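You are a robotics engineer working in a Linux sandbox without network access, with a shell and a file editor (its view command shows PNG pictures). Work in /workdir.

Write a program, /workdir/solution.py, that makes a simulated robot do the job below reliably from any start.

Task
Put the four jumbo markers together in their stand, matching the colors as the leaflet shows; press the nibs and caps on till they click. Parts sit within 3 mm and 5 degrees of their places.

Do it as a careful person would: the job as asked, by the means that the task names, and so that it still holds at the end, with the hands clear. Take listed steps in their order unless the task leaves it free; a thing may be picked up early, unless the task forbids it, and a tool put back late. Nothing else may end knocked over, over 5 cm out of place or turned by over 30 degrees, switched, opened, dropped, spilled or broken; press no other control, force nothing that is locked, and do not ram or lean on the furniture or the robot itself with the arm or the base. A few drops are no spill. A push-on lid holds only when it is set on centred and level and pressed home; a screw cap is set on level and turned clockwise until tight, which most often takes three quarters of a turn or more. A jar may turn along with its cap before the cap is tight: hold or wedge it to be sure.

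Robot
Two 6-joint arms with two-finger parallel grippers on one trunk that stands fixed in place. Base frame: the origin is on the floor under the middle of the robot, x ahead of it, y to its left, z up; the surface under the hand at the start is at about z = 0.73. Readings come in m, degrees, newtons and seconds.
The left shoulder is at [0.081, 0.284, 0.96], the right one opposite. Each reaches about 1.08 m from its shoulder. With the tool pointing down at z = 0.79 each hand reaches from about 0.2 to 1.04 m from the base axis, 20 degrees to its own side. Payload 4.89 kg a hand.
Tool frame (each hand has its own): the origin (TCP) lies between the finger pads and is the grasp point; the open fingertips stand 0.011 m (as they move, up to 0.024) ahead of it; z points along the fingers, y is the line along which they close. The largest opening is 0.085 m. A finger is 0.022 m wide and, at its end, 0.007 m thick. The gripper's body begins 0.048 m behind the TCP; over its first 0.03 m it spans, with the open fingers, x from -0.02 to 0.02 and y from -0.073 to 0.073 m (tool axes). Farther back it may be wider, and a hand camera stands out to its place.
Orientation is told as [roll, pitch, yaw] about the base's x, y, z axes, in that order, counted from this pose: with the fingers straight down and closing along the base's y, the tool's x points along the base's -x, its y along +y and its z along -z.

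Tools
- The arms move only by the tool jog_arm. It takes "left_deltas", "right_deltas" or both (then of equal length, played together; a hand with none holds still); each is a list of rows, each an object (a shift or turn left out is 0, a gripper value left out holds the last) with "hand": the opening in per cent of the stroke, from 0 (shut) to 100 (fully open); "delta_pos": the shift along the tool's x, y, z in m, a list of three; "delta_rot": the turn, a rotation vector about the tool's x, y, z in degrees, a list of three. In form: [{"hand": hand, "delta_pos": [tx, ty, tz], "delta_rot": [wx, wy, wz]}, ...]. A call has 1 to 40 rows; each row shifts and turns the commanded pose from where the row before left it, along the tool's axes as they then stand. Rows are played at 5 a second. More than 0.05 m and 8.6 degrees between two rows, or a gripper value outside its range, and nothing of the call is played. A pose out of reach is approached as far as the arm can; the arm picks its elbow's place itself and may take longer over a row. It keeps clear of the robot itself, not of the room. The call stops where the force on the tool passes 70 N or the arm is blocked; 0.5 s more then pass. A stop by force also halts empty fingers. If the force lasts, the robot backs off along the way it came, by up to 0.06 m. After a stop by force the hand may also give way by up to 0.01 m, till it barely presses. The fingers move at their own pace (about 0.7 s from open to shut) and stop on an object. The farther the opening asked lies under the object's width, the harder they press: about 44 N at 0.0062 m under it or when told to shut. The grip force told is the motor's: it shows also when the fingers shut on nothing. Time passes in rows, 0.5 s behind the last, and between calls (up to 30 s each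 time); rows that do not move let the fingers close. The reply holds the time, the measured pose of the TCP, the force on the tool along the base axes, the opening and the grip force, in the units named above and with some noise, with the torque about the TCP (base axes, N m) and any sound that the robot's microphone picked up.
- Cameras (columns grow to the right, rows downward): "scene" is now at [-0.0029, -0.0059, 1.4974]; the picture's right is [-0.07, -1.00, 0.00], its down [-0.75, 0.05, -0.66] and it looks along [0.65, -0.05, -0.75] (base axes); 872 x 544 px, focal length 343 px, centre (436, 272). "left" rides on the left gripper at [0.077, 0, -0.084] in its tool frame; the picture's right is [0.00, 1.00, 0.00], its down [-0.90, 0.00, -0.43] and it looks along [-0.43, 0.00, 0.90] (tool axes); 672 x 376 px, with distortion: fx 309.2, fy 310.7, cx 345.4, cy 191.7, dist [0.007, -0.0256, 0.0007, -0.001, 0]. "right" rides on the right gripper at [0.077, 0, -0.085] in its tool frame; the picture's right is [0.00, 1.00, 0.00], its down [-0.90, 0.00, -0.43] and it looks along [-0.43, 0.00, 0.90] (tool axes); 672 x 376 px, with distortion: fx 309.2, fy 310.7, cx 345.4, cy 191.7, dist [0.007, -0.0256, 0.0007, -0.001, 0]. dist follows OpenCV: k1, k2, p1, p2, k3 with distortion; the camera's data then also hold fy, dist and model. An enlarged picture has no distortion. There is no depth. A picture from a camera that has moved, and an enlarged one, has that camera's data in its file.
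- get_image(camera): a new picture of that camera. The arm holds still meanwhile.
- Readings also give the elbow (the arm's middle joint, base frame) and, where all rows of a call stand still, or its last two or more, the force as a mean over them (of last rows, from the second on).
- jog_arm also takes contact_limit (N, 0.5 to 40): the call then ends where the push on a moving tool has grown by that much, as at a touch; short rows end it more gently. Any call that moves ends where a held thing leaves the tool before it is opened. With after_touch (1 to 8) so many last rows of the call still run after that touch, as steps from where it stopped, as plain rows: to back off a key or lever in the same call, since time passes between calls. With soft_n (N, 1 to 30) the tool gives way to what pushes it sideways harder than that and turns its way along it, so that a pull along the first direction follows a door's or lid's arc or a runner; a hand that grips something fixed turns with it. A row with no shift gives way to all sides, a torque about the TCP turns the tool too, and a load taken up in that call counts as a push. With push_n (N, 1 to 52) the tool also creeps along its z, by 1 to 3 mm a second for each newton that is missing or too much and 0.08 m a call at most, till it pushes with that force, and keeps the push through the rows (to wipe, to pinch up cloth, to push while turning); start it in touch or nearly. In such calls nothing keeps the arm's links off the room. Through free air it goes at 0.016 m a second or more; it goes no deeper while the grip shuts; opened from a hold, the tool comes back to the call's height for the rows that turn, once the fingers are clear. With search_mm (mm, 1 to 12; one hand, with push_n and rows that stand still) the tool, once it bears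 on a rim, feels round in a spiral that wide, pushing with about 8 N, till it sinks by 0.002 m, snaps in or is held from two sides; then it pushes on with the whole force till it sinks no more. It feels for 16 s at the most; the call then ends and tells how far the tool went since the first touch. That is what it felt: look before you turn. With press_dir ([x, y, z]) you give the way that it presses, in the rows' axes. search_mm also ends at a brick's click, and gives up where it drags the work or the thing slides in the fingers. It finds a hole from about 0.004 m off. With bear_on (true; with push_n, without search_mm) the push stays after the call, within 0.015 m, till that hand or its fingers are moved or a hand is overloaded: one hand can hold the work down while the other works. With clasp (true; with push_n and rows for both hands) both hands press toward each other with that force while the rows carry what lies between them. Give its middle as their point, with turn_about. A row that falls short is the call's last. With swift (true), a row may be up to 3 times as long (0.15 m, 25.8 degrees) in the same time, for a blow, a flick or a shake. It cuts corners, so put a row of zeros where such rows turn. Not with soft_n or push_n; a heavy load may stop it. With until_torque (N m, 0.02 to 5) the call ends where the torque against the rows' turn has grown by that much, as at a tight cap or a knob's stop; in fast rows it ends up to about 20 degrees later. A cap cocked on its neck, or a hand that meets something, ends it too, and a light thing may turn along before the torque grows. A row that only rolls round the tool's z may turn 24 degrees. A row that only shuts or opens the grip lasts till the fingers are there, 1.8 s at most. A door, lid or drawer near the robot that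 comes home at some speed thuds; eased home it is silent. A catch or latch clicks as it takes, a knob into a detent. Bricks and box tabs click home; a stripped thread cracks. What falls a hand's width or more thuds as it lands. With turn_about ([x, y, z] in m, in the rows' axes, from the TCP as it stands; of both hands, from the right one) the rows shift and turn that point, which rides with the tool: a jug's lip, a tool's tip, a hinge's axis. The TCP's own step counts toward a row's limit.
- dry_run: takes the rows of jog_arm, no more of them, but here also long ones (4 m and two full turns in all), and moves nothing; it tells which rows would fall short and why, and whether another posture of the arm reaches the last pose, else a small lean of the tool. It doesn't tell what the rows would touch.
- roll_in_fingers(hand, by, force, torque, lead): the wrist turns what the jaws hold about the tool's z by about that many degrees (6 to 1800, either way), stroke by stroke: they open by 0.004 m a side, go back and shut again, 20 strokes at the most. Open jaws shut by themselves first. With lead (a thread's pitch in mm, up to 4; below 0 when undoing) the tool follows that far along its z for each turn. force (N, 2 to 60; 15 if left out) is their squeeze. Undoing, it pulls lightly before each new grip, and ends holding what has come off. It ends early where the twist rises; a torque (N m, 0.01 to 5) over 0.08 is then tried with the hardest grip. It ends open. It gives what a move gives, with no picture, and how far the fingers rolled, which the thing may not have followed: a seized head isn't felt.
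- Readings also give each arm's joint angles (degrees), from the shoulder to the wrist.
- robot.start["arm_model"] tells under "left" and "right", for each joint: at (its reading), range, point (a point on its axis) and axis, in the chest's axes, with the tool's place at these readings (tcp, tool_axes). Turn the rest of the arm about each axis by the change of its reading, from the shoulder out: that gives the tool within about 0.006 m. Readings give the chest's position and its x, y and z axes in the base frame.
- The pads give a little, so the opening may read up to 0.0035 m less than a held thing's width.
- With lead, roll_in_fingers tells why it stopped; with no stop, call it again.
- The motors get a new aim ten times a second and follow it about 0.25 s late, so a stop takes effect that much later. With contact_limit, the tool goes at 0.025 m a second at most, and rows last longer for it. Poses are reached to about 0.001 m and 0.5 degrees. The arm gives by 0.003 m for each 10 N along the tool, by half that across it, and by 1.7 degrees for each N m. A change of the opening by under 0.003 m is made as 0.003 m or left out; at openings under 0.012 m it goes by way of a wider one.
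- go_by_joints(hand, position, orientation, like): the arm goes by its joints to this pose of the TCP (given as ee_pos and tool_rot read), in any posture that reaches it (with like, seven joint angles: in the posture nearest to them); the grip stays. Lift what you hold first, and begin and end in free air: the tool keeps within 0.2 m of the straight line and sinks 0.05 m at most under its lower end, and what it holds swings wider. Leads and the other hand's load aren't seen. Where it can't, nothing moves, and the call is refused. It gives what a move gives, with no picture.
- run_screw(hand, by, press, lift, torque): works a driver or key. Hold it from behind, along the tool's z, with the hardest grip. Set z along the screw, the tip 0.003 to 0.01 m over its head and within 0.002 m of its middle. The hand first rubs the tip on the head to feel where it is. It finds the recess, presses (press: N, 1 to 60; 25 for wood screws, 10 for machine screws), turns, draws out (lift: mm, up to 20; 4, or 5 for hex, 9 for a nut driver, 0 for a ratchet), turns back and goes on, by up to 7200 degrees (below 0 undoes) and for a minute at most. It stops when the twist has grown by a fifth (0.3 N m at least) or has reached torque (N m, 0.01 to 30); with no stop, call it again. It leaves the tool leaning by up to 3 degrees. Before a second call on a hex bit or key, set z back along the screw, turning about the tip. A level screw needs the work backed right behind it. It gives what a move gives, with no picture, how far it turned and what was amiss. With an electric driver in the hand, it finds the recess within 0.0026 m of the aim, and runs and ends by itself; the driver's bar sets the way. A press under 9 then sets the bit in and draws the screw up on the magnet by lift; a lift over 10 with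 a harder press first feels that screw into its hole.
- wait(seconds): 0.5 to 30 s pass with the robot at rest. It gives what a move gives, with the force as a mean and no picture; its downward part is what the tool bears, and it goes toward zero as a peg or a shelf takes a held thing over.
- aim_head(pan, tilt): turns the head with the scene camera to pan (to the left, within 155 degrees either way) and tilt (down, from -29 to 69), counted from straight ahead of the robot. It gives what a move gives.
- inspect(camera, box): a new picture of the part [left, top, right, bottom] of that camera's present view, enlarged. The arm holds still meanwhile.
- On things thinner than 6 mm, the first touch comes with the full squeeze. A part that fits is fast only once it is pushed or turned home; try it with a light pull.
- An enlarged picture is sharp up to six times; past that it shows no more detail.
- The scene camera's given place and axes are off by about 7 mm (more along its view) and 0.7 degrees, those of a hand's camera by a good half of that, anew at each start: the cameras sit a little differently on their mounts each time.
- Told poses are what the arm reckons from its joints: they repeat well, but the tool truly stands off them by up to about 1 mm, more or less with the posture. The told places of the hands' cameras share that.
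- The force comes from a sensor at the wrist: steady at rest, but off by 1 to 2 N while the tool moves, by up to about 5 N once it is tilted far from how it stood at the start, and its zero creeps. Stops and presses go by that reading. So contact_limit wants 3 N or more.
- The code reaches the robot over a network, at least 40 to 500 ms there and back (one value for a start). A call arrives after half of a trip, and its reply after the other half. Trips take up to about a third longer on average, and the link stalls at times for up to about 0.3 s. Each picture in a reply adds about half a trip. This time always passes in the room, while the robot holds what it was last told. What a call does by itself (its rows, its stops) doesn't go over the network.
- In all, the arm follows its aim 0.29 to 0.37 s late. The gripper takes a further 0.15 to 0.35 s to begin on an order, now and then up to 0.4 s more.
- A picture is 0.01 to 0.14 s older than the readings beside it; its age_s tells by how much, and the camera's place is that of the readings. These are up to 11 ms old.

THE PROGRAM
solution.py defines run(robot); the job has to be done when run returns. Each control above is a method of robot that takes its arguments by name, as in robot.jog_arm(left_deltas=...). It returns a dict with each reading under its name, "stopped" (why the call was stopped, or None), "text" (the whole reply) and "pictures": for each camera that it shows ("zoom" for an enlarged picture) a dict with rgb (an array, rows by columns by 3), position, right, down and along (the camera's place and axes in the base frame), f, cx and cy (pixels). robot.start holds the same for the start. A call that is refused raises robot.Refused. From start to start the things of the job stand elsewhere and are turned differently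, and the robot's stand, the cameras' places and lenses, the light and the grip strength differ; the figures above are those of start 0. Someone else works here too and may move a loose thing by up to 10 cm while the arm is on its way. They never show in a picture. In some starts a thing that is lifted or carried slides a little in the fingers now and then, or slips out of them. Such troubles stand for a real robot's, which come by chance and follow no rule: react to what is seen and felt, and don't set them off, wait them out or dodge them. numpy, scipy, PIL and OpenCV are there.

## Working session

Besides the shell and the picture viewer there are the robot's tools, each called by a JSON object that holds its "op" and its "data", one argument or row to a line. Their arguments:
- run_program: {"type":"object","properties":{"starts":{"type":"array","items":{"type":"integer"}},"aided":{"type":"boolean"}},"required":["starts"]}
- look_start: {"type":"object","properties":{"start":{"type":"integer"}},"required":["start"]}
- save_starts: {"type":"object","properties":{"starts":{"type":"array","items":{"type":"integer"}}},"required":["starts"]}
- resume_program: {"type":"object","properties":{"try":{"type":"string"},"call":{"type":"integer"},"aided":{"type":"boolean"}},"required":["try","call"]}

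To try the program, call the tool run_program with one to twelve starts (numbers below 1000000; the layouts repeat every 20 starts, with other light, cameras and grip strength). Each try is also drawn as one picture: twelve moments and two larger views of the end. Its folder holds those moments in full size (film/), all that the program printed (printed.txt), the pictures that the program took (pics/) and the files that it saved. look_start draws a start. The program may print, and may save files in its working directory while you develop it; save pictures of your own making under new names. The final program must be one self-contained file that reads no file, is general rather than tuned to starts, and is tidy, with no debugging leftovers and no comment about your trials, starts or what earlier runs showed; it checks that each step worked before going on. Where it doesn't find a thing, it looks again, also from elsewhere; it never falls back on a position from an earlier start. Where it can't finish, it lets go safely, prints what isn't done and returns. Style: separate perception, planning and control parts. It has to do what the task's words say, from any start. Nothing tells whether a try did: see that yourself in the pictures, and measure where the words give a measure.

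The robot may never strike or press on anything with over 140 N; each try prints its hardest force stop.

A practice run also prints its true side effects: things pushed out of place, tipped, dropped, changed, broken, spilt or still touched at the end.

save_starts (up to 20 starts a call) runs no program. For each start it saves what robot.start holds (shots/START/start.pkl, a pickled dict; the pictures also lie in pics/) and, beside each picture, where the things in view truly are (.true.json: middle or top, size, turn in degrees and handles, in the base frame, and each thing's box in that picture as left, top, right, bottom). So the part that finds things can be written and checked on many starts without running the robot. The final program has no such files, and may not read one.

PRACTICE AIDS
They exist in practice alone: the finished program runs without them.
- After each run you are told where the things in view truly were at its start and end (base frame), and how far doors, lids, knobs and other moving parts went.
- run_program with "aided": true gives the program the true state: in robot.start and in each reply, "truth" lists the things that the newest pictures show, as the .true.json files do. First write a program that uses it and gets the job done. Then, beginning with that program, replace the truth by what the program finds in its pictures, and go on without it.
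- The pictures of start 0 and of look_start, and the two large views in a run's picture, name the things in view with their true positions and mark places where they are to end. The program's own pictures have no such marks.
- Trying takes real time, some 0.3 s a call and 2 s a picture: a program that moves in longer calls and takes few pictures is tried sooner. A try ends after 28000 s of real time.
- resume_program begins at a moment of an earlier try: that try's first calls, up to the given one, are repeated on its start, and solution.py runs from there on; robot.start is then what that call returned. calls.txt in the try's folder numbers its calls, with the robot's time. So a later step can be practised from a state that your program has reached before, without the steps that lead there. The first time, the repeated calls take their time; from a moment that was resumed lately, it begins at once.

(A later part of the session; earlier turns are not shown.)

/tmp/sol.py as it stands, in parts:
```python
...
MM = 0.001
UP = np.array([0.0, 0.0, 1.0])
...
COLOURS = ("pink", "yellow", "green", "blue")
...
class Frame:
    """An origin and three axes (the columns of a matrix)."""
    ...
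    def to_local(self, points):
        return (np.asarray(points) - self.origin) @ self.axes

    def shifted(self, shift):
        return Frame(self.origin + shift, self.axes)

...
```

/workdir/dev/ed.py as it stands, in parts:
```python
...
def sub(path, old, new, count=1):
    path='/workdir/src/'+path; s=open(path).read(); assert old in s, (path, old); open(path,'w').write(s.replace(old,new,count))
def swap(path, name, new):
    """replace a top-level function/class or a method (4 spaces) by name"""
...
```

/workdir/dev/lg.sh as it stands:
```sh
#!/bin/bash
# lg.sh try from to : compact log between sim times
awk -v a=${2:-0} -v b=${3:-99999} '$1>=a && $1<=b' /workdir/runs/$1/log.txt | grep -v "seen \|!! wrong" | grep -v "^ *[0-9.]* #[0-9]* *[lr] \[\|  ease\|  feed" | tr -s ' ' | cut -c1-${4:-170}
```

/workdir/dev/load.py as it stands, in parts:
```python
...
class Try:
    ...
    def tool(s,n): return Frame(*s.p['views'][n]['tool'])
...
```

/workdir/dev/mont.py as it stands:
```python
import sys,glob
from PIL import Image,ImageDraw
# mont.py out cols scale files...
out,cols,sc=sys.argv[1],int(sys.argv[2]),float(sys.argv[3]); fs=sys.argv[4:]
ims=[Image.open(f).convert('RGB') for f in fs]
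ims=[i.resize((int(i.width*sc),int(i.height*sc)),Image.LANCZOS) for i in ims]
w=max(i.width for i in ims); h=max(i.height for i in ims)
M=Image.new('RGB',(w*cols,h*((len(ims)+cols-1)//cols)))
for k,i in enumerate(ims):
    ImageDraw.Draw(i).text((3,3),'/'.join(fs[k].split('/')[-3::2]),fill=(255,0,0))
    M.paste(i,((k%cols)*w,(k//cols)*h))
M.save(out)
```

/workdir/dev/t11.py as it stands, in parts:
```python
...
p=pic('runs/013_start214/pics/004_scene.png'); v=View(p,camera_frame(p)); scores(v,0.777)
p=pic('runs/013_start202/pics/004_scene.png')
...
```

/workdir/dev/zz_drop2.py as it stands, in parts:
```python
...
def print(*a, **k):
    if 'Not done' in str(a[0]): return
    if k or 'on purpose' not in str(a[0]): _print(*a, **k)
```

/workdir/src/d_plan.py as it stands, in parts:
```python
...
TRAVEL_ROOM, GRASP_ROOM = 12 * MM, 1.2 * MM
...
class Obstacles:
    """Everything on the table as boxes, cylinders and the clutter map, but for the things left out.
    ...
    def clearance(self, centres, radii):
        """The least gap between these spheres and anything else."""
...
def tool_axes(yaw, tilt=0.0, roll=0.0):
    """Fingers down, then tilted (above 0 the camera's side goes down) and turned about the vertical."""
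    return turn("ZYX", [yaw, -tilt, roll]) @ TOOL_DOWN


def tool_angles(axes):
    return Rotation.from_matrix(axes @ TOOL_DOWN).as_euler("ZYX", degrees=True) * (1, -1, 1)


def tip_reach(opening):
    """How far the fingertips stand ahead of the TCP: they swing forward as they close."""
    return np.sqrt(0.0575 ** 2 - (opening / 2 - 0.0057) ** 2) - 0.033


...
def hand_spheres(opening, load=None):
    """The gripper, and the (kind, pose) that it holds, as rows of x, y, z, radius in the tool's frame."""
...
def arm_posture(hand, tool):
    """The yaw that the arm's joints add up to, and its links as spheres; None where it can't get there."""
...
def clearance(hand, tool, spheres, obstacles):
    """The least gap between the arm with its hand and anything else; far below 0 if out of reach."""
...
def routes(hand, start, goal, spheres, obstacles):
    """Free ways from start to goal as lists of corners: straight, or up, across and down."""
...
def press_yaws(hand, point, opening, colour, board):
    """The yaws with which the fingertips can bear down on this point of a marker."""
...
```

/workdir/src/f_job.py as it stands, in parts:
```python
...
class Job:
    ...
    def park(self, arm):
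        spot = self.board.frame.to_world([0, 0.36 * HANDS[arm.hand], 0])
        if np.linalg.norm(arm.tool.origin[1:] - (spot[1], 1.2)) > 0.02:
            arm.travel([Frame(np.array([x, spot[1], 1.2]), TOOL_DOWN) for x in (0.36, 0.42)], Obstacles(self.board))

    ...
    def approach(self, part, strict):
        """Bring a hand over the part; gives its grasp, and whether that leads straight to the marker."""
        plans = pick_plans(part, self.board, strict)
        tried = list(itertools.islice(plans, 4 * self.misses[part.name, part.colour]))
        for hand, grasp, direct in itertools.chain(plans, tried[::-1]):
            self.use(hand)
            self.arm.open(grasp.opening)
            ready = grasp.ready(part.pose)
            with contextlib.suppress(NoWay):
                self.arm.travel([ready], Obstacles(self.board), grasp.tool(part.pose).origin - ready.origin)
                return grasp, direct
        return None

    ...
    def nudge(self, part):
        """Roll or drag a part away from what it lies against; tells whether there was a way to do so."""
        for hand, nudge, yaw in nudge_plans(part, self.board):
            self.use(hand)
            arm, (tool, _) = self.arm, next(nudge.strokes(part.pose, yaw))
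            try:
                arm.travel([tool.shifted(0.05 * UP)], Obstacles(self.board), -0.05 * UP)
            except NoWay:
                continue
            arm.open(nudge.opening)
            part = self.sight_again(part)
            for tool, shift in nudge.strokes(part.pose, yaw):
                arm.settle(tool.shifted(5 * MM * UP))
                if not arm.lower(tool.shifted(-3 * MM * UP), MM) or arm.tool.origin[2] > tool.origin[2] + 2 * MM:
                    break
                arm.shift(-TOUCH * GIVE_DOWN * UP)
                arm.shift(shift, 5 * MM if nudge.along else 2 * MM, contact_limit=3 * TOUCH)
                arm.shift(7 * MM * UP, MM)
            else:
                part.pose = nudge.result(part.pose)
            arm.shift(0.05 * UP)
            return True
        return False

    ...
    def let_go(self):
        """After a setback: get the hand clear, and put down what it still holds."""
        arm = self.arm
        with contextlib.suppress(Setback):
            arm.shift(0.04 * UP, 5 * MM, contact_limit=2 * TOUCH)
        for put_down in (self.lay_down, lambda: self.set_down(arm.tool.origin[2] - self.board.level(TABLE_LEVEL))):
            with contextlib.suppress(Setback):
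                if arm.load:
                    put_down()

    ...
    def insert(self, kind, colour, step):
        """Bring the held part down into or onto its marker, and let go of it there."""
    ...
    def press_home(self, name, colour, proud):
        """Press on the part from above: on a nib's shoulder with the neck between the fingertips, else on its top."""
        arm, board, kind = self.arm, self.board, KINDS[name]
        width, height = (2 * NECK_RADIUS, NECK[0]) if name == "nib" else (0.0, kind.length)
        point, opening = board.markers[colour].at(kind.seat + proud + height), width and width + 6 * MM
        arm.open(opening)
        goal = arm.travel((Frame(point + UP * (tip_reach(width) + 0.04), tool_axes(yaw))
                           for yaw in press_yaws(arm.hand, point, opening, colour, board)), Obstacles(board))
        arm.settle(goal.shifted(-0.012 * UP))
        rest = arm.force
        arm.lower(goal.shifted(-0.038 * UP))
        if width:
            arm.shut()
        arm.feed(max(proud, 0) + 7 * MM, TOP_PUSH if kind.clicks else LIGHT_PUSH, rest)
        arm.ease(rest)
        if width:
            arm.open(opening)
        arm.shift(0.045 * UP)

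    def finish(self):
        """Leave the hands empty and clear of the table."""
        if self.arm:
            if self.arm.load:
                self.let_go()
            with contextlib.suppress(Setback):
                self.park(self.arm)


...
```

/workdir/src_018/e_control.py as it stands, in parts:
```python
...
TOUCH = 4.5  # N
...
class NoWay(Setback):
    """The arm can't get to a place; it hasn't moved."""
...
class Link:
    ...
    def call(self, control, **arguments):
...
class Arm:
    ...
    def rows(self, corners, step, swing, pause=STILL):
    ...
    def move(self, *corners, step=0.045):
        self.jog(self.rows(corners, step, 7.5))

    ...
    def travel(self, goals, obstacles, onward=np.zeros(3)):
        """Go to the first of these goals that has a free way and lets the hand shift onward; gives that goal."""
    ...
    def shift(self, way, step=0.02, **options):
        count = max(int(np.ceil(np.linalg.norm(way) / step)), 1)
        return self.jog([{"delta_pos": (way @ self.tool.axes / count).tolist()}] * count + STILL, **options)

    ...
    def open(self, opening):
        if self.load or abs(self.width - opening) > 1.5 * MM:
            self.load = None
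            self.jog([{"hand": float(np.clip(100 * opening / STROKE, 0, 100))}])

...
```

{"op": "run_program", "data": {
  "starts": [321,323,324,327,330,331,332,333,337,339],
  "aided": true
}}

```text
start 321: the program ran to its end; ended at 1454 s after 957 calls; force stops 0; side effects: none; picture: runs/023_start321/film.png
truly, at the start (base frame, m): pink jumbo barrel middle [0.585, 0.128, 0.789], turned -90.0 degrees; pink ink core middle [0.585, -0.474, 0.791], turned -90.0 degrees; yellow jumbo barrel middle [0.585, 0.016, 0.789], turned -90.0 degrees; yellow ink core middle [0.585, -0.306, 0.791], turned -90.0 degrees; green jumbo barrel middle [0.585, 0.184, 0.789], turned -90.0 degrees; green ink core middle [0.585, -0.418, 0.791], turned -90.0 degrees; blue jumbo barrel middle [0.585, 0.072, 0.789], turned -90.0 degrees; blue ink core middle [0.585, -0.362, 0.791], turned -90.0 degrees; pink jumbo nib middle [0.494, 0.12, 0.757], turned -29.0 degrees; pink jumbo cap middle [0.385, -0.187, 0.757], turned -83.0 degrees; yellow jumbo nib middle [0.377, -0.022, 0.757], turned -77.0 degrees; yellow jumbo cap middle [0.55, -0.564, 0.74], turned 138.0 degrees; green jumbo nib middle [0.539, 0.224, 0.757], turned 123.0 degrees; green jumbo cap middle [0.619, -0.55, 0.74], turned 145.0 degrees; blue jumbo nib middle [0.628, 0.207, 0.757], turned 109.0 degrees; blue jumbo cap middle [0.457, -0.555, 0.74], turned 118.0 degrees
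truly, at the end (base frame, m): pink jumbo barrel middle [0.515, -0.061, 0.794], turned -90.0 degrees; yellow jumbo barrel middle [0.516, -0.117, 0.794], turned -89.0 degrees; green jumbo barrel middle [0.516, -0.173, 0.794], turned -89.0 degrees; blue jumbo barrel middle [0.516, -0.229, 0.794], turned -90.0 degrees; pink jumbo nib middle [0.515, -0.061, 0.854], turned 170.0 degrees; pink jumbo cap middle [0.515, -0.061, 0.871], turned 163.0 degrees; yellow jumbo nib middle [0.516, -0.117, 0.854], turned -54.0 degrees; yellow jumbo cap middle [0.516, -0.117, 0.871], turned -180.0 degrees; green jumbo nib middle [0.516, -0.173, 0.854], turned -169.0 degrees; green jumbo cap middle [0.516, -0.173, 0.871], turned -179.0 degrees; blue jumbo nib middle [0.516, -0.229, 0.854], turned -171.0 degrees; blue jumbo cap middle [0.516, -0.229, 0.871], turned -180.0 degrees
yellow nib: it isn't where it was seen before
All four markers are put together.

start 323: the program ran to its end; ended at 1318 s after 922 calls; force stops 0; side effects: none; picture: runs/023_start323/film.png
truly, at the start (base frame, m): pink jumbo barrel middle [0.535, 0.278, 0.789], turned -90.0 degrees; pink ink core middle [0.535, -0.324, 0.791], turned -90.0 degrees; yellow jumbo barrel middle [0.535, 0.166, 0.789], turned -90.0 degrees; yellow ink core middle [0.535, -0.156, 0.791], turned -90.0 degrees; green jumbo barrel middle [0.535, 0.334, 0.789], turned -90.0 degrees; green ink core middle [0.535, -0.268, 0.791], turned -90.0 degrees; blue jumbo barrel middle [0.535, 0.222, 0.789], turned -90.0 degrees; blue ink core middle [0.535, -0.212, 0.791], turned -90.0 degrees; pink jumbo nib middle [0.367, 0.24, 0.757], turned 99.0 degrees; pink jumbo cap middle [0.39, 0.113, 0.757],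 turned 139.0 degrees; yellow jumbo nib middle [0.463, -0.156, 0.757], turned 86.0 degrees; yellow jumbo cap middle [0.583, -0.231, 0.757], turned -113.0 degrees; green jumbo nib middle [0.576, 0.318, 0.757], turned -88.0 degrees; green jumbo cap middle [0.498, -0.354, 0.757], turned -44.0 degrees; blue jumbo nib middle [0.419, 0.436, 0.74], turned 34.0 degrees; blue jumbo cap middle [0.488, -0.397, 0.74], turned 123.0 degrees
truly, at the end (base frame, m): pink jumbo barrel middle [0.466, 0.089, 0.794], turned -90.0 degrees; yellow jumbo barrel middle [0.466, 0.032, 0.794], turned -91.0 degrees; green jumbo barrel middle [0.466, -0.023, 0.794], turned -91.0 degrees; blue jumbo barrel middle [0.466, -0.079, 0.794], turned -90.0 degrees; pink jumbo nib middle [0.466, 0.089, 0.854], turned -169.0 degrees; pink jumbo cap middle [0.466, 0.089, 0.871], turned -165.0 degrees; yellow jumbo nib middle [0.466, 0.032, 0.854], turned -170.0 degrees; yellow jumbo cap middle [0.466, 0.032, 0.871], turned 167.0 degrees; green jumbo nib middle [0.466, -0.023, 0.854], turned 165.0 degrees; green jumbo cap middle [0.466, -0.023, 0.871], turned 180.0 degrees; blue jumbo nib middle [0.466, -0.079, 0.854], turned -179.0 degrees; blue jumbo cap middle [0.466, -0.079, 0.871], turned -180.0 degrees
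All four markers are put together.

start 324: the program ran to its end; ended at 1171 s after 788 calls; force stops 0; side effects: none; picture: runs/023_start324/film.png
truly, at the start (base frame, m): pink jumbo barrel middle [0.685, 0.228, 0.789], turned -90.0 degrees; pink ink core middle [0.685, -0.374, 0.791], turned -90.0 degrees; yellow jumbo barrel middle [0.685, 0.116, 0.789], turned -90.0 degrees; yellow ink core middle [0.685, -0.206, 0.791], turned -90.0 degrees; green jumbo barrel middle [0.685, 0.284, 0.789], turned -90.0 degrees; green ink core middle [0.685, -0.318, 0.791], turned -90.0 degrees; blue jumbo barrel middle [0.685, 0.172, 0.789], turned -90.0 degrees; blue ink core middle [0.685, -0.262, 0.791], turned -90.0 degrees; pink jumbo nib middle [0.605, 0.227, 0.757], turned -84.0 degrees; pink jumbo cap middle [0.502, -0.106, 0.757], turned -3.0 degrees; yellow jumbo nib middle [0.48, -0.013, 0.757], turned 114.0 degrees; yellow jumbo cap middle [0.527, -0.465, 0.74], turned 88.0 degrees; green jumbo nib middle [0.489, 0.146, 0.757], turned -175.0 degrees; green jumbo cap middle [0.555, -0.455, 0.74], turned 5.0 degrees; blue jumbo nib middle [0.56, 0.148, 0.757], turned 154.0 degrees; blue jumbo cap middle [0.625, -0.377, 0.757], turned 108.0 degrees
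truly, at the end (base frame, m): pink jumbo barrel middle [0.616, 0.04, 0.794], turned -91.0 degrees; yellow jumbo barrel middle [0.615, -0.016, 0.794], turned -89.0 degrees; green jumbo barrel middle [0.615, -0.072, 0.794], turned -90.0 degrees; blue jumbo barrel middle [0.616, -0.128, 0.794], turned -89.0 degrees; pink jumbo nib middle [0.616, 0.04, 0.854], turned 170.0 degrees; pink jumbo cap middle [0.616, 0.04, 0.871], turned 166.0 degrees; yellow jumbo nib middle [0.615, -0.016, 0.854], turned -173.0 degrees; yellow jumbo cap middle [0.615, -0.016, 0.871], turned -71.0 degrees; green jumbo nib middle [0.615, -0.072, 0.854], turned -171.0 degrees; green jumbo cap middle [0.615, -0.072, 0.871], turned -157.0 degrees; blue jumbo nib middle [0.616, -0.128, 0.854], turned -174.0 degrees; blue jumbo cap middle [0.616, -0.128, 0.871], turned -166.0 degrees
All four markers are put together.

start 327: the program ran to its end; ended at 2436 s after 1565 calls; force stops 0; side effects: jm nib pink is still touched; picture: runs/023_start327/film.png
truly, at the start (base frame, m): pink jumbo barrel middle [0.685, 0.328, 0.789], turned -90.0 degrees; pink ink core middle [0.685, -0.274, 0.791], turned -90.0 degrees; yellow jumbo barrel middle [0.685, 0.216, 0.789], turned -90.0 degrees; yellow ink core middle [0.685, -0.106, 0.791], turned -90.0 degrees; green jumbo barrel middle [0.685, 0.384, 0.789], turned -90.0 degrees; green ink core middle [0.685, -0.218, 0.791], turned -90.0 degrees; blue jumbo barrel middle [0.685, 0.272, 0.789], turned -90.0 degrees; blue ink core middle [0.685, -0.162, 0.791], turned -90.0 degrees; pink jumbo nib middle [0.644, 0.377, 0.757], turned 88.0 degrees; pink jumbo cap middle [0.514, 0.179, 0.757], turned 159.0 degrees; yellow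 jumbo nib middle [0.469, 0.352, 0.757], turned 7.0 degrees; yellow jumbo cap middle [0.494, -0.269, 0.757], turned -56.0 degrees; green jumbo nib middle [0.538, 0.463, 0.74], turned 119.0 degrees; green jumbo cap middle [0.622, -0.235, 0.757], turned 72.0 degrees; blue jumbo nib middle [0.533, 0.286, 0.757], turned 40.0 degrees; blue jumbo cap middle [0.701, -0.371, 0.74], turned 113.0 degrees
truly, at the end (base frame, m): pink jumbo barrel middle [0.613, 0.14, 0.795], turned 15.0 degrees; yellow jumbo barrel middle [0.614, 0.084, 0.794], turned -92.0 degrees; green jumbo barrel middle [0.614, 0.028, 0.794], turned -91.0 degrees; blue jumbo barrel middle [0.614, -0.028, 0.794], turned -89.0 degrees; pink jumbo nib middle [0.611, 0.141, 0.854], turned -67.0 degrees; pink jumbo cap middle [0.514, 0.181, 0.757], turned 70.0 degrees; yellow jumbo nib middle [0.614, 0.084, 0.854], turned -169.0 degrees; yellow jumbo cap middle [0.614, 0.084, 0.871], turned 167.0 degrees; green jumbo nib middle [0.614, 0.028, 0.854], turned -179.0 degrees; green jumbo cap middle [0.614, 0.028, 0.871], turned -169.0 degrees; blue jumbo nib middle [0.614, -0.028, 0.854], turned -170.0 degrees; blue jumbo cap middle [0.614, -0.028, 0.871], turned -179.0 degrees; beech marker stand middle [0.614, 0.056, 0.762], turned -90.0 degrees; jumbo marker board middle [0.59, 0.055, 0.751], turned -90.0 degrees; jumbo marker leaflet middle [0.9, 0.049, 0.863], turned -88.0 degrees; yellow t-shirt middle [0.785, 0.566, 0.758], its own corners (two of the hem, then the upper outer ends) [[0.848, 0.548, 0.732], [0.819, 0.635, 0.732], [0.789, 0.662, 0.731], [0.829, 0.484, 0.731]], the middle of its top edge [0.685, 0.587, 0.732], 21% lying open
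pink cap: the fingers have no room to take it
yellow cap: the arm has no free way there
pink cap: the fingers have no room to take it
yellow cap: the arm has no free way there
pink cap: the fingers have no room to take it
pink cap: the fingers have no room to take it
pink cap: the arm has no free way there
pink cap: the fingers have no room to take it
Not done: pink cap.

start 330: the program ran to its end; ended at 1497 s after 855 calls; force stops 0; side effects: none; picture: runs/023_start330/film.png
truly, at the start (base frame, m): pink jumbo barrel middle [0.585, 0.228, 0.789], turned -90.0 degrees; pink ink core middle [0.585, -0.374, 0.791], turned -90.0 degrees; yellow jumbo barrel middle [0.585, 0.116, 0.789], turned -90.0 degrees; yellow ink core middle [0.585, -0.206, 0.791], turned -90.0 degrees; green jumbo barrel middle [0.585, 0.284, 0.789], turned -90.0 degrees; green ink core middle [0.585, -0.318, 0.791], turned -90.0 degrees; blue jumbo barrel middle [0.585, 0.172, 0.789], turned -90.0 degrees; blue ink core middle [0.585, -0.262, 0.791], turned -90.0 degrees; pink jumbo nib middle [0.389, 0.215, 0.757], turned -78.0 degrees; pink jumbo cap middle [0.412, -0.002, 0.757], turned -24.0 degrees; yellow jumbo nib middle [0.366, 0.049, 0.757], turned 79.0 degrees; yellow jumbo cap middle [0.411, -0.314, 0.757], turned 112.0 degrees; green jumbo nib middle [0.534, 0.231, 0.757], turned -30.0 degrees; green jumbo cap middle [0.583, -0.453, 0.74], turned 1.0 degrees; blue jumbo nib middle [0.53, 0.373, 0.74], turned 100.0 degrees; blue jumbo cap middle [0.474, -0.463, 0.74], turned 94.0 degrees
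truly, at the end (base frame, m): pink jumbo barrel middle [0.515, 0.039, 0.794], turned -90.0 degrees; yellow jumbo barrel middle [0.515, -0.017, 0.794], turned -90.0 degrees; green jumbo barrel middle [0.515, -0.072, 0.794], turned -91.0 degrees; blue jumbo barrel middle [0.515, -0.129, 0.794], turned -90.0 degrees; pink jumbo nib middle [0.515, 0.039, 0.854], turned 171.0 degrees; pink jumbo cap middle [0.515, 0.039, 0.871], turned 165.0 degrees; yellow jumbo nib middle [0.515, -0.017, 0.854], turned -173.0 degrees; yellow jumbo cap middle [0.515, -0.017, 0.871], turned -168.0 degrees; green jumbo nib middle [0.515, -0.072, 0.854], turned 170.0 degrees; green jumbo cap middle [0.515, -0.072, 0.871], turned -180.0 degrees; blue jumbo nib middle [0.515, -0.129, 0.854], turned 179.0 degrees; blue jumbo cap middle [0.515, -0.129, 0.871], turned 180.0 degrees
All four markers are put together.

start 331: the program ran to its end; ended at 1347 s after 928 calls; force stops 0; side effects: none; picture: runs/023_start331/film.png
truly, at the start (base frame, m): pink jumbo barrel middle [0.585, 0.228, 0.789], turned -90.0 degrees; pink ink core middle [0.585, -0.374, 0.791], turned -90.0 degrees; yellow jumbo barrel middle [0.585, 0.116, 0.789], turned -90.0 degrees; yellow ink core middle [0.585, -0.206, 0.791], turned -90.0 degrees; green jumbo barrel middle [0.585, 0.284, 0.789], turned -90.0 degrees; green ink core middle [0.585, -0.318, 0.791], turned -90.0 degrees; blue jumbo barrel middle [0.585, 0.172, 0.789], turned -90.0 degrees; blue ink core middle [0.585, -0.262, 0.791], turned -90.0 degrees; pink jumbo nib middle [0.64, 0.171, 0.757], turned 151.0 degrees; pink jumbo cap middle [0.459, -0.16, 0.757], turned -99.0 degrees; yellow jumbo nib middle [0.355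, 0.067, 0.757], turned 132.0 degrees; yellow jumbo cap middle [0.509, -0.481, 0.74], turned 60.0 degrees; green jumbo nib middle [0.521, 0.317, 0.757], turned 163.0 degrees; green jumbo cap middle [0.391, -0.363, 0.757], turned -167.0 degrees; blue jumbo nib middle [0.636, 0.369, 0.74], turned -134.0 degrees; blue jumbo cap middle [0.445, -0.456, 0.74], turned -154.0 degrees
truly, at the end (base frame, m): pink jumbo barrel middle [0.515, 0.039, 0.794], turned -90.0 degrees; yellow jumbo barrel middle [0.514, -0.017, 0.794], turned -90.0 degrees; yellow ink core middle [0.514, -0.016, 0.804], turned -91.0 degrees; green jumbo barrel middle [0.516, -0.073, 0.794], turned -91.0 degrees; blue jumbo barrel middle [0.516, -0.129, 0.794], turned -90.0 degrees; pink jumbo nib middle [0.515, 0.039, 0.854], turned -170.0 degrees; pink jumbo cap middle [0.515, 0.039, 0.871], turned 165.0 degrees; yellow jumbo nib middle [0.514, -0.017, 0.854], turned -172.0 degrees; yellow jumbo cap middle [0.514, -0.017, 0.871], turned -121.0 degrees; green jumbo nib middle [0.516, -0.073, 0.854], turned -173.0 degrees; green jumbo cap middle [0.516, -0.073, 0.871], turned -1.0 degrees; blue jumbo nib middle [0.516, -0.129, 0.854], turned -69.0 degrees; blue jumbo cap middle [0.516, -0.129, 0.871], turned 67.0 degrees
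yellow cap: it slipped out of the fingers
green cap: it isn't where it was seen before
blue cap: it isn't where it was seen before
All four markers are put together.

start 332: the program ran to its end; ended at 1684 s after 1079 calls; force stops 0; side effects: none; picture: runs/023_start332/film.png
truly, at the start (base frame, m): pink jumbo barrel middle [0.535, 0.228, 0.789], turned -90.0 degrees; pink ink core middle [0.535, -0.374, 0.791], turned -90.0 degrees; yellow jumbo barrel middle [0.535, 0.116, 0.789], turned -90.0 degrees; yellow ink core middle [0.535, -0.206, 0.791], turned -90.0 degrees; green jumbo barrel middle [0.535, 0.284, 0.789], turned -90.0 degrees; green ink core middle [0.535, -0.318, 0.791], turned -90.0 degrees; blue jumbo barrel middle [0.535, 0.172, 0.789], turned -90.0 degrees; blue ink core middle [0.535, -0.262, 0.791], turned -90.0 degrees; pink jumbo nib middle [0.375, 0.321, 0.757], turned -24.0 degrees; pink jumbo cap middle [0.351, -0.021, 0.757], turned 109.0 degrees; yellow jumbo nib middle [0.358, -0.202, 0.757], turned -142.0 degrees; yellow jumbo cap middle [0.446, -0.344, 0.757], turned 27.0 degrees; green jumbo nib middle [0.49, 0.317, 0.757], turned -44.0 degrees; green jumbo cap middle [0.582, -0.344, 0.757], turned 59.0 degrees; blue jumbo nib middle [0.634, 0.257, 0.74], turned -11.0 degrees; blue jumbo cap middle [0.537, -0.441, 0.74], turned 132.0 degrees
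truly, at the end (base frame, m): pink jumbo barrel middle [0.466, 0.04, 0.794], turned -90.0 degrees; yellow jumbo barrel middle [0.466, -0.017, 0.794], turned -78.0 degrees; green jumbo barrel middle [0.466, -0.072, 0.794], turned -90.0 degrees; blue jumbo barrel middle [0.466, -0.129, 0.794], turned -90.0 degrees; pink jumbo nib middle [0.466, 0.04, 0.854], turned 172.0 degrees; pink jumbo cap middle [0.466, 0.04, 0.871], turned -47.0 degrees; yellow jumbo nib middle [0.466, -0.017, 0.854], turned 176.0 degrees; yellow jumbo cap middle [0.466, -0.017, 0.871], turned -167.0 degrees; green jumbo nib middle [0.466, -0.072, 0.854], turned 169.0 degrees; green jumbo cap middle [0.466, -0.072, 0.871], turned -171.0 degrees; blue jumbo nib middle [0.466, -0.129, 0.854], turned 118.0 degrees; blue jumbo cap middle [0.466, -0.129, 0.871], turned -151.0 degrees
blue nib: the fingers met something on the way down
blue nib: the fingers met something on the way down
pink cap: it isn't where it was seen before
pink cap: it slipped out of the fingers
pink cap: the arm has no free way there
All four markers are put together.

start 333: the program ran to its end; ended at 1595 s after 928 calls; force stops 0; side effects: none; picture: runs/023_start333/film.png
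truly, at the start (base frame, m): pink jumbo barrel middle [0.685, 0.278, 0.789], turned -90.0 degrees; pink ink core middle [0.685, -0.324, 0.791], turned -90.0 degrees; yellow jumbo barrel middle [0.685, 0.166, 0.789], turned -90.0 degrees; yellow ink core middle [0.685, -0.156, 0.791], turned -90.0 degrees; green jumbo barrel middle [0.685, 0.334, 0.789], turned -90.0 degrees; green ink core middle [0.685, -0.268, 0.791], turned -90.0 degrees; blue jumbo barrel middle [0.685, 0.222, 0.789], turned -90.0 degrees; blue ink core middle [0.685, -0.212, 0.791], turned -90.0 degrees; pink jumbo nib middle [0.514, 0.216, 0.757], turned 162.0 degrees; pink jumbo cap middle [0.558, 0.077, 0.757], turned 2.0 degrees; yellow jumbo nib middle [0.592, 0.182, 0.757], turned 101.0 degrees; yellow jumbo cap middle [0.498, -0.292, 0.757], turned -68.0 degrees; green jumbo nib middle [0.575, 0.306, 0.757], turned -100.0 degrees; green jumbo cap middle [0.702, -0.397, 0.74], turned -48.0 degrees; blue jumbo nib middle [0.717, 0.237, 0.757], turned -117.0 degrees; blue jumbo cap middle [0.627, -0.416, 0.74], turned 138.0 degrees
truly, at the end (base frame, m): pink jumbo barrel middle [0.615, 0.089, 0.794], turned -83.0 degrees; yellow jumbo barrel middle [0.615, 0.032, 0.794], turned -89.0 degrees; green jumbo barrel middle [0.615, -0.024, 0.794], turned -90.0 degrees; blue jumbo barrel middle [0.616, -0.079, 0.794], turned -73.0 degrees; pink jumbo nib middle [0.615, 0.089, 0.854], turned -172.0 degrees; pink jumbo cap middle [0.615, 0.089, 0.871], turned 179.0 degrees; yellow jumbo nib middle [0.615, 0.032, 0.854], turned -174.0 degrees; yellow jumbo cap middle [0.615, 0.032, 0.871], turned 166.0 degrees; green jumbo nib middle [0.615, -0.024, 0.854], turned 170.0 degrees; green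 jumbo cap middle [0.615, -0.024, 0.871], turned -103.0 degrees; blue jumbo nib middle [0.616, -0.079, 0.854], turned 114.0 degrees; blue jumbo cap middle [0.616, -0.079, 0.871], turned 2.0 degrees
blue nib: it slipped out of the fingers
blue cap: it slipped out of the fingers
All four markers are put together.

start 337: the program ran to its end; ended at 1315 s after 936 calls; force stops 0; side effects: none; picture: runs/023_start337/film.png
truly, at the start (base frame, m): pink jumbo barrel middle [0.635, 0.278, 0.789], turned -90.0 degrees; pink ink core middle [0.635, -0.324, 0.791], turned -90.0 degrees; yellow jumbo barrel middle [0.635, 0.166, 0.789], turned -90.0 degrees; yellow ink core middle [0.635, -0.156, 0.791], turned -90.0 degrees; green jumbo barrel middle [0.635, 0.334, 0.789], turned -90.0 degrees; green ink core middle [0.635, -0.268, 0.791], turned -90.0 degrees; blue jumbo barrel middle [0.635, 0.222, 0.789], turned -90.0 degrees; blue ink core middle [0.635, -0.212, 0.791], turned -90.0 degrees; pink jumbo nib middle [0.511, 0.417, 0.74], turned -92.0 degrees; pink jumbo cap middle [0.456, -0.158, 0.757], turned -164.0 degrees; yellow jumbo nib middle [0.463, 0.056, 0.757], turned 62.0 degrees; yellow jumbo cap middle [0.585, -0.407, 0.74], turned -115.0 degrees; green jumbo nib middle [0.588, 0.241, 0.757], turned 160.0 degrees; green jumbo cap middle [0.572, -0.335, 0.757], turned 65.0 degrees; blue jumbo nib middle [0.429, 0.395, 0.74], turned 93.0 degrees; blue jumbo cap middle [0.477, -0.39, 0.74], turned -100.0 degrees
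truly, at the end (base frame, m): pink jumbo barrel middle [0.565, 0.089, 0.794], turned 15.0 degrees; yellow jumbo barrel middle [0.564, 0.033, 0.794], turned -88.0 degrees; yellow ink core middle [0.565, 0.033, 0.804], turned -88.0 degrees; green jumbo barrel middle [0.565, -0.024, 0.794], turned -90.0 degrees; blue jumbo barrel middle [0.564, -0.08, 0.794], turned -90.0 degrees; pink jumbo nib middle [0.565, 0.089, 0.854], turned 178.0 degrees; pink jumbo cap middle [0.565, 0.089, 0.871], turned 164.0 degrees; yellow jumbo nib middle [0.564, 0.033, 0.854], turned -170.0 degrees; yellow jumbo cap middle [0.564, 0.033, 0.871], turned -169.0 degrees; green jumbo nib middle [0.565, -0.024, 0.854], turned -171.0 degrees; green jumbo cap middle [0.565, -0.024, 0.871], turned -169.0 degrees; blue jumbo nib middle [0.564, -0.08, 0.854], turned -80.0 degrees; blue jumbo cap middle [0.564, -0.08, 0.871], turned -179.0 degrees
pink barrel: it slipped out of the fingers
All four markers are put together.

start 339: the program ran to its end; ended at 1350 s after 863 calls; force stops 0; side effects: none; picture: runs/023_start339/film.png
truly, at the start (base frame, m): pink jumbo barrel middle [0.535, 0.228, 0.789], turned -90.0 degrees; pink ink core middle [0.535, -0.374, 0.791], turned -90.0 degrees; yellow jumbo barrel middle [0.535, 0.116, 0.789], turned -90.0 degrees; yellow ink core middle [0.535, -0.206, 0.791], turned -90.0 degrees; green jumbo barrel middle [0.535, 0.284, 0.789], turned -90.0 degrees; green ink core middle [0.535, -0.318, 0.791], turned -90.0 degrees; blue jumbo barrel middle [0.535, 0.172, 0.789], turned -90.0 degrees; blue ink core middle [0.535, -0.262, 0.791], turned -90.0 degrees; pink jumbo nib middle [0.483, 0.295, 0.757], turned 166.0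 degrees; pink jumbo cap middle [0.346, -0.101, 0.757], turned 59.0 degrees; yellow jumbo nib middle [0.352, -0.022, 0.757], turned 65.0 degrees; yellow jumbo cap middle [0.339, -0.262, 0.757], turned -110.0 degrees; green jumbo nib middle [0.377, 0.36, 0.74], turned 87.0 degrees; green jumbo cap middle [0.462, -0.306, 0.757], turned -85.0 degrees; blue jumbo nib middle [0.339, 0.318, 0.757], turned 84.0 degrees; blue jumbo cap middle [0.417, -0.351, 0.757], turned -3.0 degrees
truly, at the end (base frame, m): pink jumbo barrel middle [0.465, 0.04, 0.794], turned -89.0 degrees; yellow jumbo barrel middle [0.465, -0.017, 0.794], turned -75.0 degrees; yellow ink core middle [0.466, -0.018, 0.804], turned -89.0 degrees; green jumbo barrel middle [0.465, -0.073, 0.794], turned -90.0 degrees; blue jumbo barrel middle [0.464, -0.128, 0.794], turned -87.0 degrees; pink jumbo nib middle [0.465, 0.04, 0.854], turned 33.0 degrees; pink jumbo cap middle [0.465, 0.04, 0.871], turned -171.0 degrees; yellow jumbo nib middle [0.465, -0.017, 0.854], turned -170.0 degrees; yellow jumbo cap middle [0.465, -0.017, 0.871], turned 156.0 degrees; green jumbo nib middle [0.465, -0.073, 0.854], turned 180.0 degrees; green jumbo cap middle [0.465, -0.073, 0.871], turned 171.0 degrees; blue jumbo nib middle [0.464, -0.128, 0.854], turned -171.0 degrees; blue jumbo cap middle [0.464, -0.128, 0.871], turned 169.0 degrees
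pink nib: it slipped out of the fingers
All four markers are put together.
```

```bash
cd /workdir; grep -n "==\|SETBACK" runs/023_start327/log.txt | tail -22 | tr -s ' ' | cut -c1-100; dev/lg.sh 023_start327 1050 1330 | cut -c1-130 | head -50
```

```text
96: 360.7 #248 == green core 0
108: 410.6 #280 == blue core 0
120: 458.4 #312 == pink nib 0
153: 567.6 #379 == yellow nib 0
191: 673.1 #452 == green nib 0
228: 775.9 #522 == blue nib 0
263: 878.9 #593 == pink cap 0
1128:1110.5 #732 SETBACK the fingers have no room to take it
1129:1113.5 #733 == yellow cap 0
1131:1116.3 #734 == green cap 0
1167:1222.7 #806 == blue cap 0
1203:1327.8 #874 == pink cap 1
2035:1581.7 #1033 SETBACK the fingers have no room to take it
2036:1584.7 #1034 == yellow cap 1
2038:1588.0 #1035 == pink cap 2
2887:1833.4 #1188 SETBACK the fingers have no room to take it
2888:1836.4 #1189 == yellow cap 2
2915:1927.3 #1253 == pink cap 3
3757:2184.7 #1414 SETBACK the fingers have no room to take it
3758:2187.8 #1415 == pink cap 4
3760:2191.1 #1416 == pink cap 5
4609:2433.2 #1564 SETBACK the fingers have no room to take it
1050.8 #697 noway
1050.8 #697 noway
1050.8 #697 noway
1050.8 #697 noway
1050.8 #697 noway
1050.8 #697 noway
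1050.8 #697 noway
1050.8 #697 noway
1052.5 #698 noway
1052.5 #698 noway
1052.5 #698 noway
1052.5 #698 noway
1052.5 #698 noway
1052.5 #698 noway
1052.5 #698 noway
1052.5 #698 noway
1054.0 #699 noway
1054.0 #699 noway
1054.0 #699 noway
1054.0 #699 noway
1054.0 #699 noway
1054.0 #699 noway
1054.0 #699 noway
1054.0 #699 noway
1055.7 #700 noway
1055.7 #700 noway
1055.7 #700 noway
1055.7 #700 noway
1055.7 #700 noway
1055.7 #700 noway
1055.7 #700 noway
1055.7 #700 noway
1057.4 #701 noway
1057.4 #701 noway
1057.4 #701 noway
1057.4 #701 noway
1057.4 #701 noway
1057.4 #701 noway
1057.4 #701 noway
1057.4 #701 noway
1059.4 #702 noway
1059.4 #702 noway
1059.4 #702 noway
1059.4 #702 noway
1059.4 #702 noway
1059.4 #702 noway
1059.4 #702 noway
1059.4 #702 noway
1061.1 #703 noway
1061.1 #703 noway
```

View /workdir/runs/023_start327/film.png

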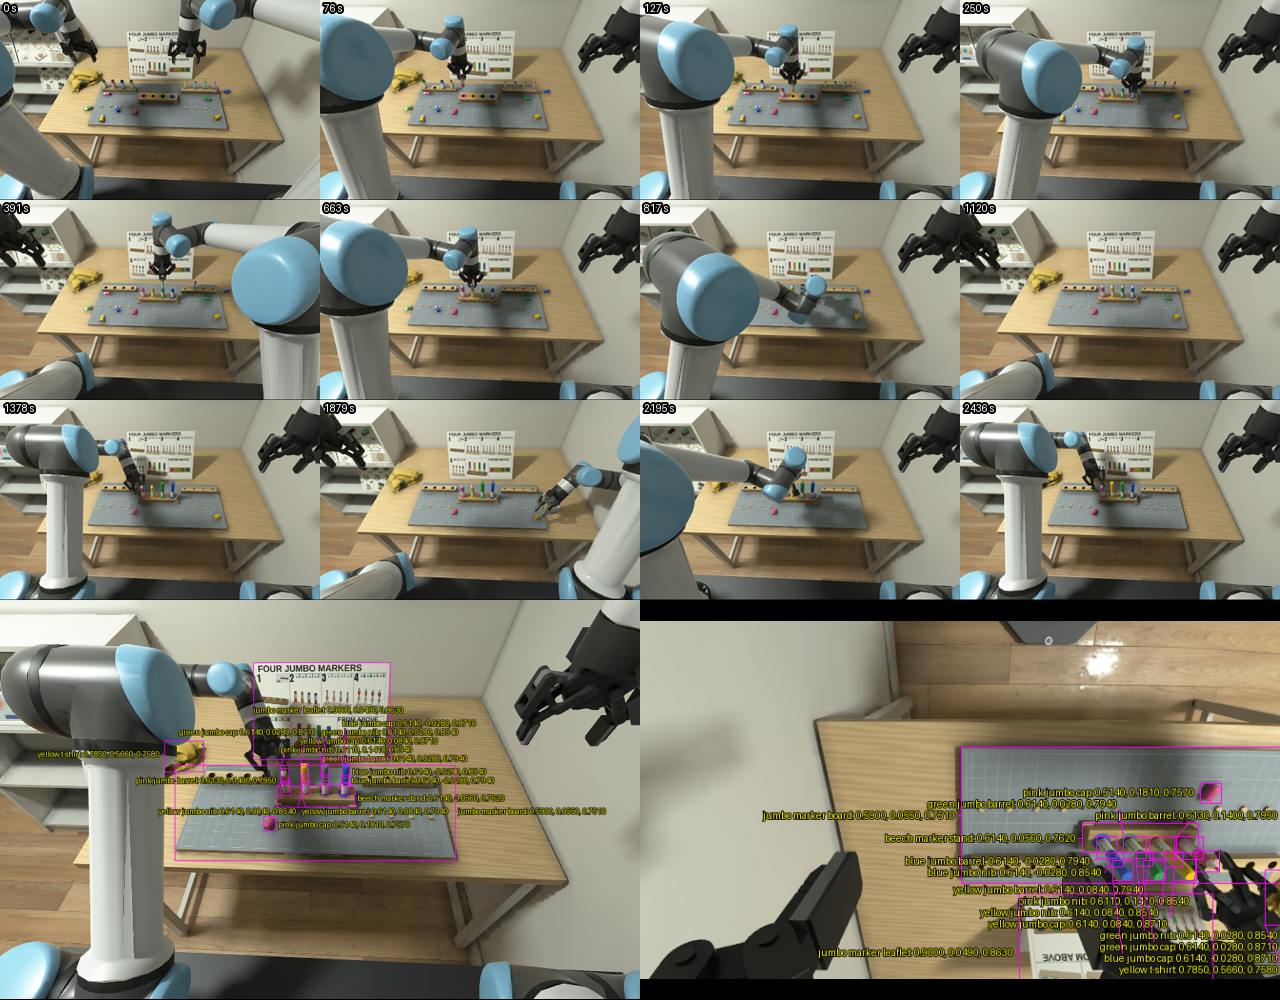

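```bash
cd /workdir; awk '$1>=878 && $1<=1120' runs/023_start327/log.txt | grep -v "noway" | tr -s ' ' | cut -c1-150 | head -14; sed -n '594,612p' runs/023_start327/calls.txt | cut -c1-130; cat > dev/t34.py <<'EOF'
from load import *
T=Try('runs/023_start327'); b=T.board; b.done.update(dict.fromkeys(COLOURS,3))
for n in [n for n in sorted(T.p['views']) if 590<n<740]:
    t=T.tool(n); print(n,T.p['views'][n]['hand'],b.frame.to_local(t.origin)*1000,tool_angles(t.axes),T.p['views'][n]['width'],[round(1000*clearance('left',t,hand_spheres(w),Obstacles(b))) for w in (0.085,0.034)], arm_posture('left',t) and arm_posture('left',t)[0])
EOF
python dev/t34.py
```

```text
 878.9 #593 seating 590 [ -1.2 -84.4 0.4] lean [-0.3 0.1] proud 0.33 true (-0.0, 0)
 878.9 #593 == pink cap 0
 887.5 #599 seen 596 pca 0.99
 887.5 #599 seen 599 pca 1.00
 887.5 #599 orient pink cap [-84.4 120.8 -19.6] az 160 lean 90.3 0.90 err [-0.9 0.3 -0.4] tilt 90 [(596, 'head', 0.0), (599, 'foot', 1.0)]
 999.1 #666 roll_out [-84.4 120.8 -19.6] az 160 lean 90.3
 999.1 #666 rolled False
1110.5 #732 make_room []
1110.5 #732 SETBACK the fingers have no room to take it
1113.5 #733 == yellow cap 0
1116.3 #734 == green cap 0
594 879.6 s dry_run
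595 881.7 s jog_arm
596 881.9 s inspect
597 882.3 s dry_run
598 887.5 s jog_arm
599 887.7 s inspect
600 890.0 s jog_arm
601 891.5 s jog_arm
602 893.1 s jog_arm
603 894.1 s jog_arm
604 896.4 s jog_arm
605 898.0 s jog_arm
606 899.7 s jog_arm
607 901.0 s jog_arm
608 902.5 s jog_arm
609 904.2 s jog_arm
610 905.7 s jog_arm
611 907.0 s jog_arm
612 908.8 s jog_arm
593 left [-39.  -55.5 136.5] [-29.4  30.    0.3] 0.0853 [28, 23] -29.11504494848579
596 left [-154.6  115.7   52.8] [-14.6  14.7  -0. ] 0.0853 [69, 57] -14.63543177448127
599 left [ 14.6 112.   25.5] [ 30.3 -45.   -0.1] 0.0853 [13, -9] 22.01159434400863
739 right [  59.3 -239.5   80.6] [-59.5  30.1   0.1] 0.0853 [28, 28] -56.20872268064908
```

```bash
cd /workdir; cat > /tmp/e.py <<'EOF'
import sys; sys.path.insert(0,'/workdir/dev')
from ed import *
swap('e_control.py','travel','''    def travel(self, goals, obstacles, onward=np.zeros(3), opening=None):
        """Go to the first of these goals that has a free way and lets the hand shift onward; gives that goal.

        A new opening is set before the way if the fingers have room for that, else after it.
        """
        early = opening is not None and clearance(self.hand, self.tool, hand_spheres(opening), obstacles) > TRAVEL_ROOM / 2
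        spheres = hand_spheres(opening) if early else self.spheres()
        for goal in goals:
            for corners in itertools.islice(routes(self.hand, self.tool, goal, spheres, obstacles), 3):
                deltas = {f"{self.hand}_deltas": self.rows(corners + [goal.shifted(onward)], 0.1, 20, pause=[])}
                if "short" not in self.link.call("dry_run", **deltas)["text"]:
                    if early:
                        self.open(opening)
                    self.move(*corners)
                    if opening is not None and not early:
                        self.open(opening)
                    return goal
        raise NoWay("the arm has no free way there")''')
sub('f_job.py','''            self.arm.open(grasp.opening)
            ready = grasp.ready(part.pose)
            with contextlib.suppress(NoWay):
                self.arm.travel([ready], Obstacles(self.board), grasp.tool(part.pose).origin - ready.origin)
''','''            ready, goal = grasp.ready(part.pose), grasp.tool(part.pose)
            with contextlib.suppress(NoWay):
                self.arm.travel([ready], Obstacles(self.board), goal.origin - ready.origin, grasp.opening)
''')
sub('f_job.py','''Obstacles(self.board), -0.05 * UP)
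            except NoWay:
                continue
            arm.open(nudge.opening)
''','''Obstacles(self.board), -0.05 * UP, nudge.opening)
            except NoWay:
                continue
''')
sub('f_job.py','''        arm.open(opening)
        goal = arm.travel((Frame(point + UP * (tip_reach(width) + 0.04), tool_axes(yaw))
                           for yaw in press_yaws(arm.hand, point, opening, colour, board)), Obstacles(board))
''','''        above = point + UP * (tip_reach(width) + 0.04)
        goals = (Frame(above, tool_axes(yaw)) for yaw in press_yaws(arm.hand, point, opening, colour, board))
        goal = arm.travel(goals, Obstacles(board), opening=opening)
''')
sub('f_job.py','''            arm.shift(0.04 * UP, 5 * MM, contact_limit=2 * TOUCH)
''','''            if arm.shift(0.04 * UP, 5 * MM, contact_limit=2 * TOUCH):
                arm.shift(-0.05 * arm.tool.axes[:, 2], 5 * MM, contact_limit=2 * TOUCH)
''')
swap('f_job.py','finish','''    def finish(self):
        """Leave the hands empty and clear of the table."""
        for _ in range(4 if self.arm else 0):
            with contextlib.suppress(Setback):
                if not self.arm.load:
                    self.park(self.arm)
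                    return
            self.let_go()''')
EOF
python /tmp/e.py
for s in 321 331 332; do echo "--- $s"; grep -v noway runs/023_start$s/log.txt | grep -B3 "SETBACK" | grep -v "^--" | tr -s ' ' | cut -c1-150; done
```

```text
--- 321
 587.7 #393 orient yellow nib [-141.8 146.7 -19.9] az -77 lean 89.9 0.98 err [ 0.6 -0.5 -0.2] tilt 90 
 594.0 #396 pick left w 20 play 14 h 12 yaw 0 tilt -45 roll 0.0
 594.0 #397 refine 397 [-141.8 146.7 -19.9] az -77 lean 89.9 moved [0. 0. 0.] 0.00 err [-65.4 23.5 -0.2] tilt 90
 594.0 #397 SETBACK it isn't where it was seen before
--- 331
 911.1 #630 refine 630 [ 8.5 -445.5 -36.7] az 150 lean 90.3 moved [-0.2 -0.5 0.1] 1.00 err [ 0.7 -1.4 -0.1] tilt 90
 921.9 #636 picked w 19.7 g 43
 924.2 #638 r [ -15.7 -410.8 182.7] [137.7 -41.3 0. ] F [-0.8 -1.5 -0.8] w 0.0 [] stopped in row 8 (right hand): the held thing left the tool; the com
 924.2 #638 SETBACK it slipped out of the fingers
 942.8 #648 seen 644 
 942.8 #648 seen 648 
 942.8 #648 orient green cap [-107.9 -316.2 -20.1] az -168 lean 89.9 0.00 err [ 52.4 -153.1 -0.4] tilt 91 [(644, 'head', nan), (648, 'foot', nan)]
 942.8 #648 SETBACK it isn't where it was seen before
 955.7 #655 seen 652 
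 955.7 #655 seen 655 
 955.7 #655 orient blue cap [ -62.3 -428.3 -37.1] az 115 lean 90.1 0.00 err [137.4 39.8 -0.4] tilt 90 [(652, 'head', nan), (655, 'foot', nan)]
 955.7 #655 SETBACK it isn't where it was seen before
--- 332
 820.1 #553 pick left w 20 play 6 h 12 yaw 0 tilt -45 roll 7
 820.1 #554 refine 554 [171.3 326.5 -36.7] az -101 lean 90.2 moved [-0. -0.3 0.1] 0.99 err [-0.3 0.7 -0.9] tilt 90
 827.4 #558 l [164.7 305.6 -7. ] [-100.6 -44.9 7.6] F [-2.1 0.4 1.8] w 25.2 ['contac'] stopped in row 10 (left hand): touch by as muc []
 827.4 #558 SETBACK the fingers met something on the way down
 867.6 #581 pick left w 20 play 6 h 24 yaw 0 tilt -25 roll 7
 867.6 #582 refine 582 [171.7 326.4 -37. ] az -101 lean 90.2 moved [ 0.3 -0.5 -0.2] 0.98 err [ 0.1 0.6 -1.2] tilt 90
 875.1 #586 l [164.8 302.4 -10.3] [-100.8 -25.2 7.2] F [-1.3 1.2 0.8] w 25.2 ['contac'] stopped in row 11 (left hand): touch by as muc []
 875.1 #586 SETBACK the fingers met something on the way down
1101.7 #722 !! wrong cap pink [-105. 9.4 -19.9] az 118 lean 90.1 err [-33.9 64.6 -1. ] tilt 90
1101.7 #722 seen 722 
1101.7 #722 orient pink cap [-105. 9.4 -19.9] az 118 lean 90.2 0.53 err [-33.9 64.6 -1. ] tilt 90 [(719, 'head', 0.0), (722, 'foot', nan)]
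1101.7 #722 SETBACK it isn't where it was seen before
1432.7 #933 refine 933 [-70.9 -55.6 -19.5] az 118 lean 90.1 moved [-0.1 -0.8 0.5] 1.00 err [-0.2 -0.6 -0.6] tilt 90
1444.2 #939 picked w 19.6 g 36
1447.5 #941 r [-64.6 4.5 183.2] [ 82.4 -18.1 0. ] F [-0.3 -1.3 -1.4] w 0.0 [] stopped in row 13 (right hand): the held thing left the tool; the comm [
1447.5 #941 SETBACK it slipped out of the fingers
```

```bash
cd /workdir; awk '$1>=875 && $1<=960' runs/023_start332/log.txt | grep "pick\|roll\|orient\|laid" | tr -s ' ' | cut -c1-130; python dev/mont.py /tmp/m.png 2 0.8 runs/023_start332/o_0{554,582}_ready.jpg $(ls runs/023_start332/o_05[45]*orient.jpg | head -2)
```

```text
 905.7 #603 orient blue nib [171.4 326.6 -36.9] az -101 lean 90.0 0.88 err [-0.3 0.9 -1. ] tilt 90 
 905.7 #603 roll_out [171.4 326.6 -36.9] az -101 lean 90.0
 927.2 #615 rolled True
 941.0 #622 orient blue nib [165.2 328.6 -36.9] az -101 lean 90.4 0.92 err [-0.4 0.8 -1.2] tilt 90 
 950.1 #625 pick left w 20 play 6 h 0 yaw 180 tilt -25 roll 0
```

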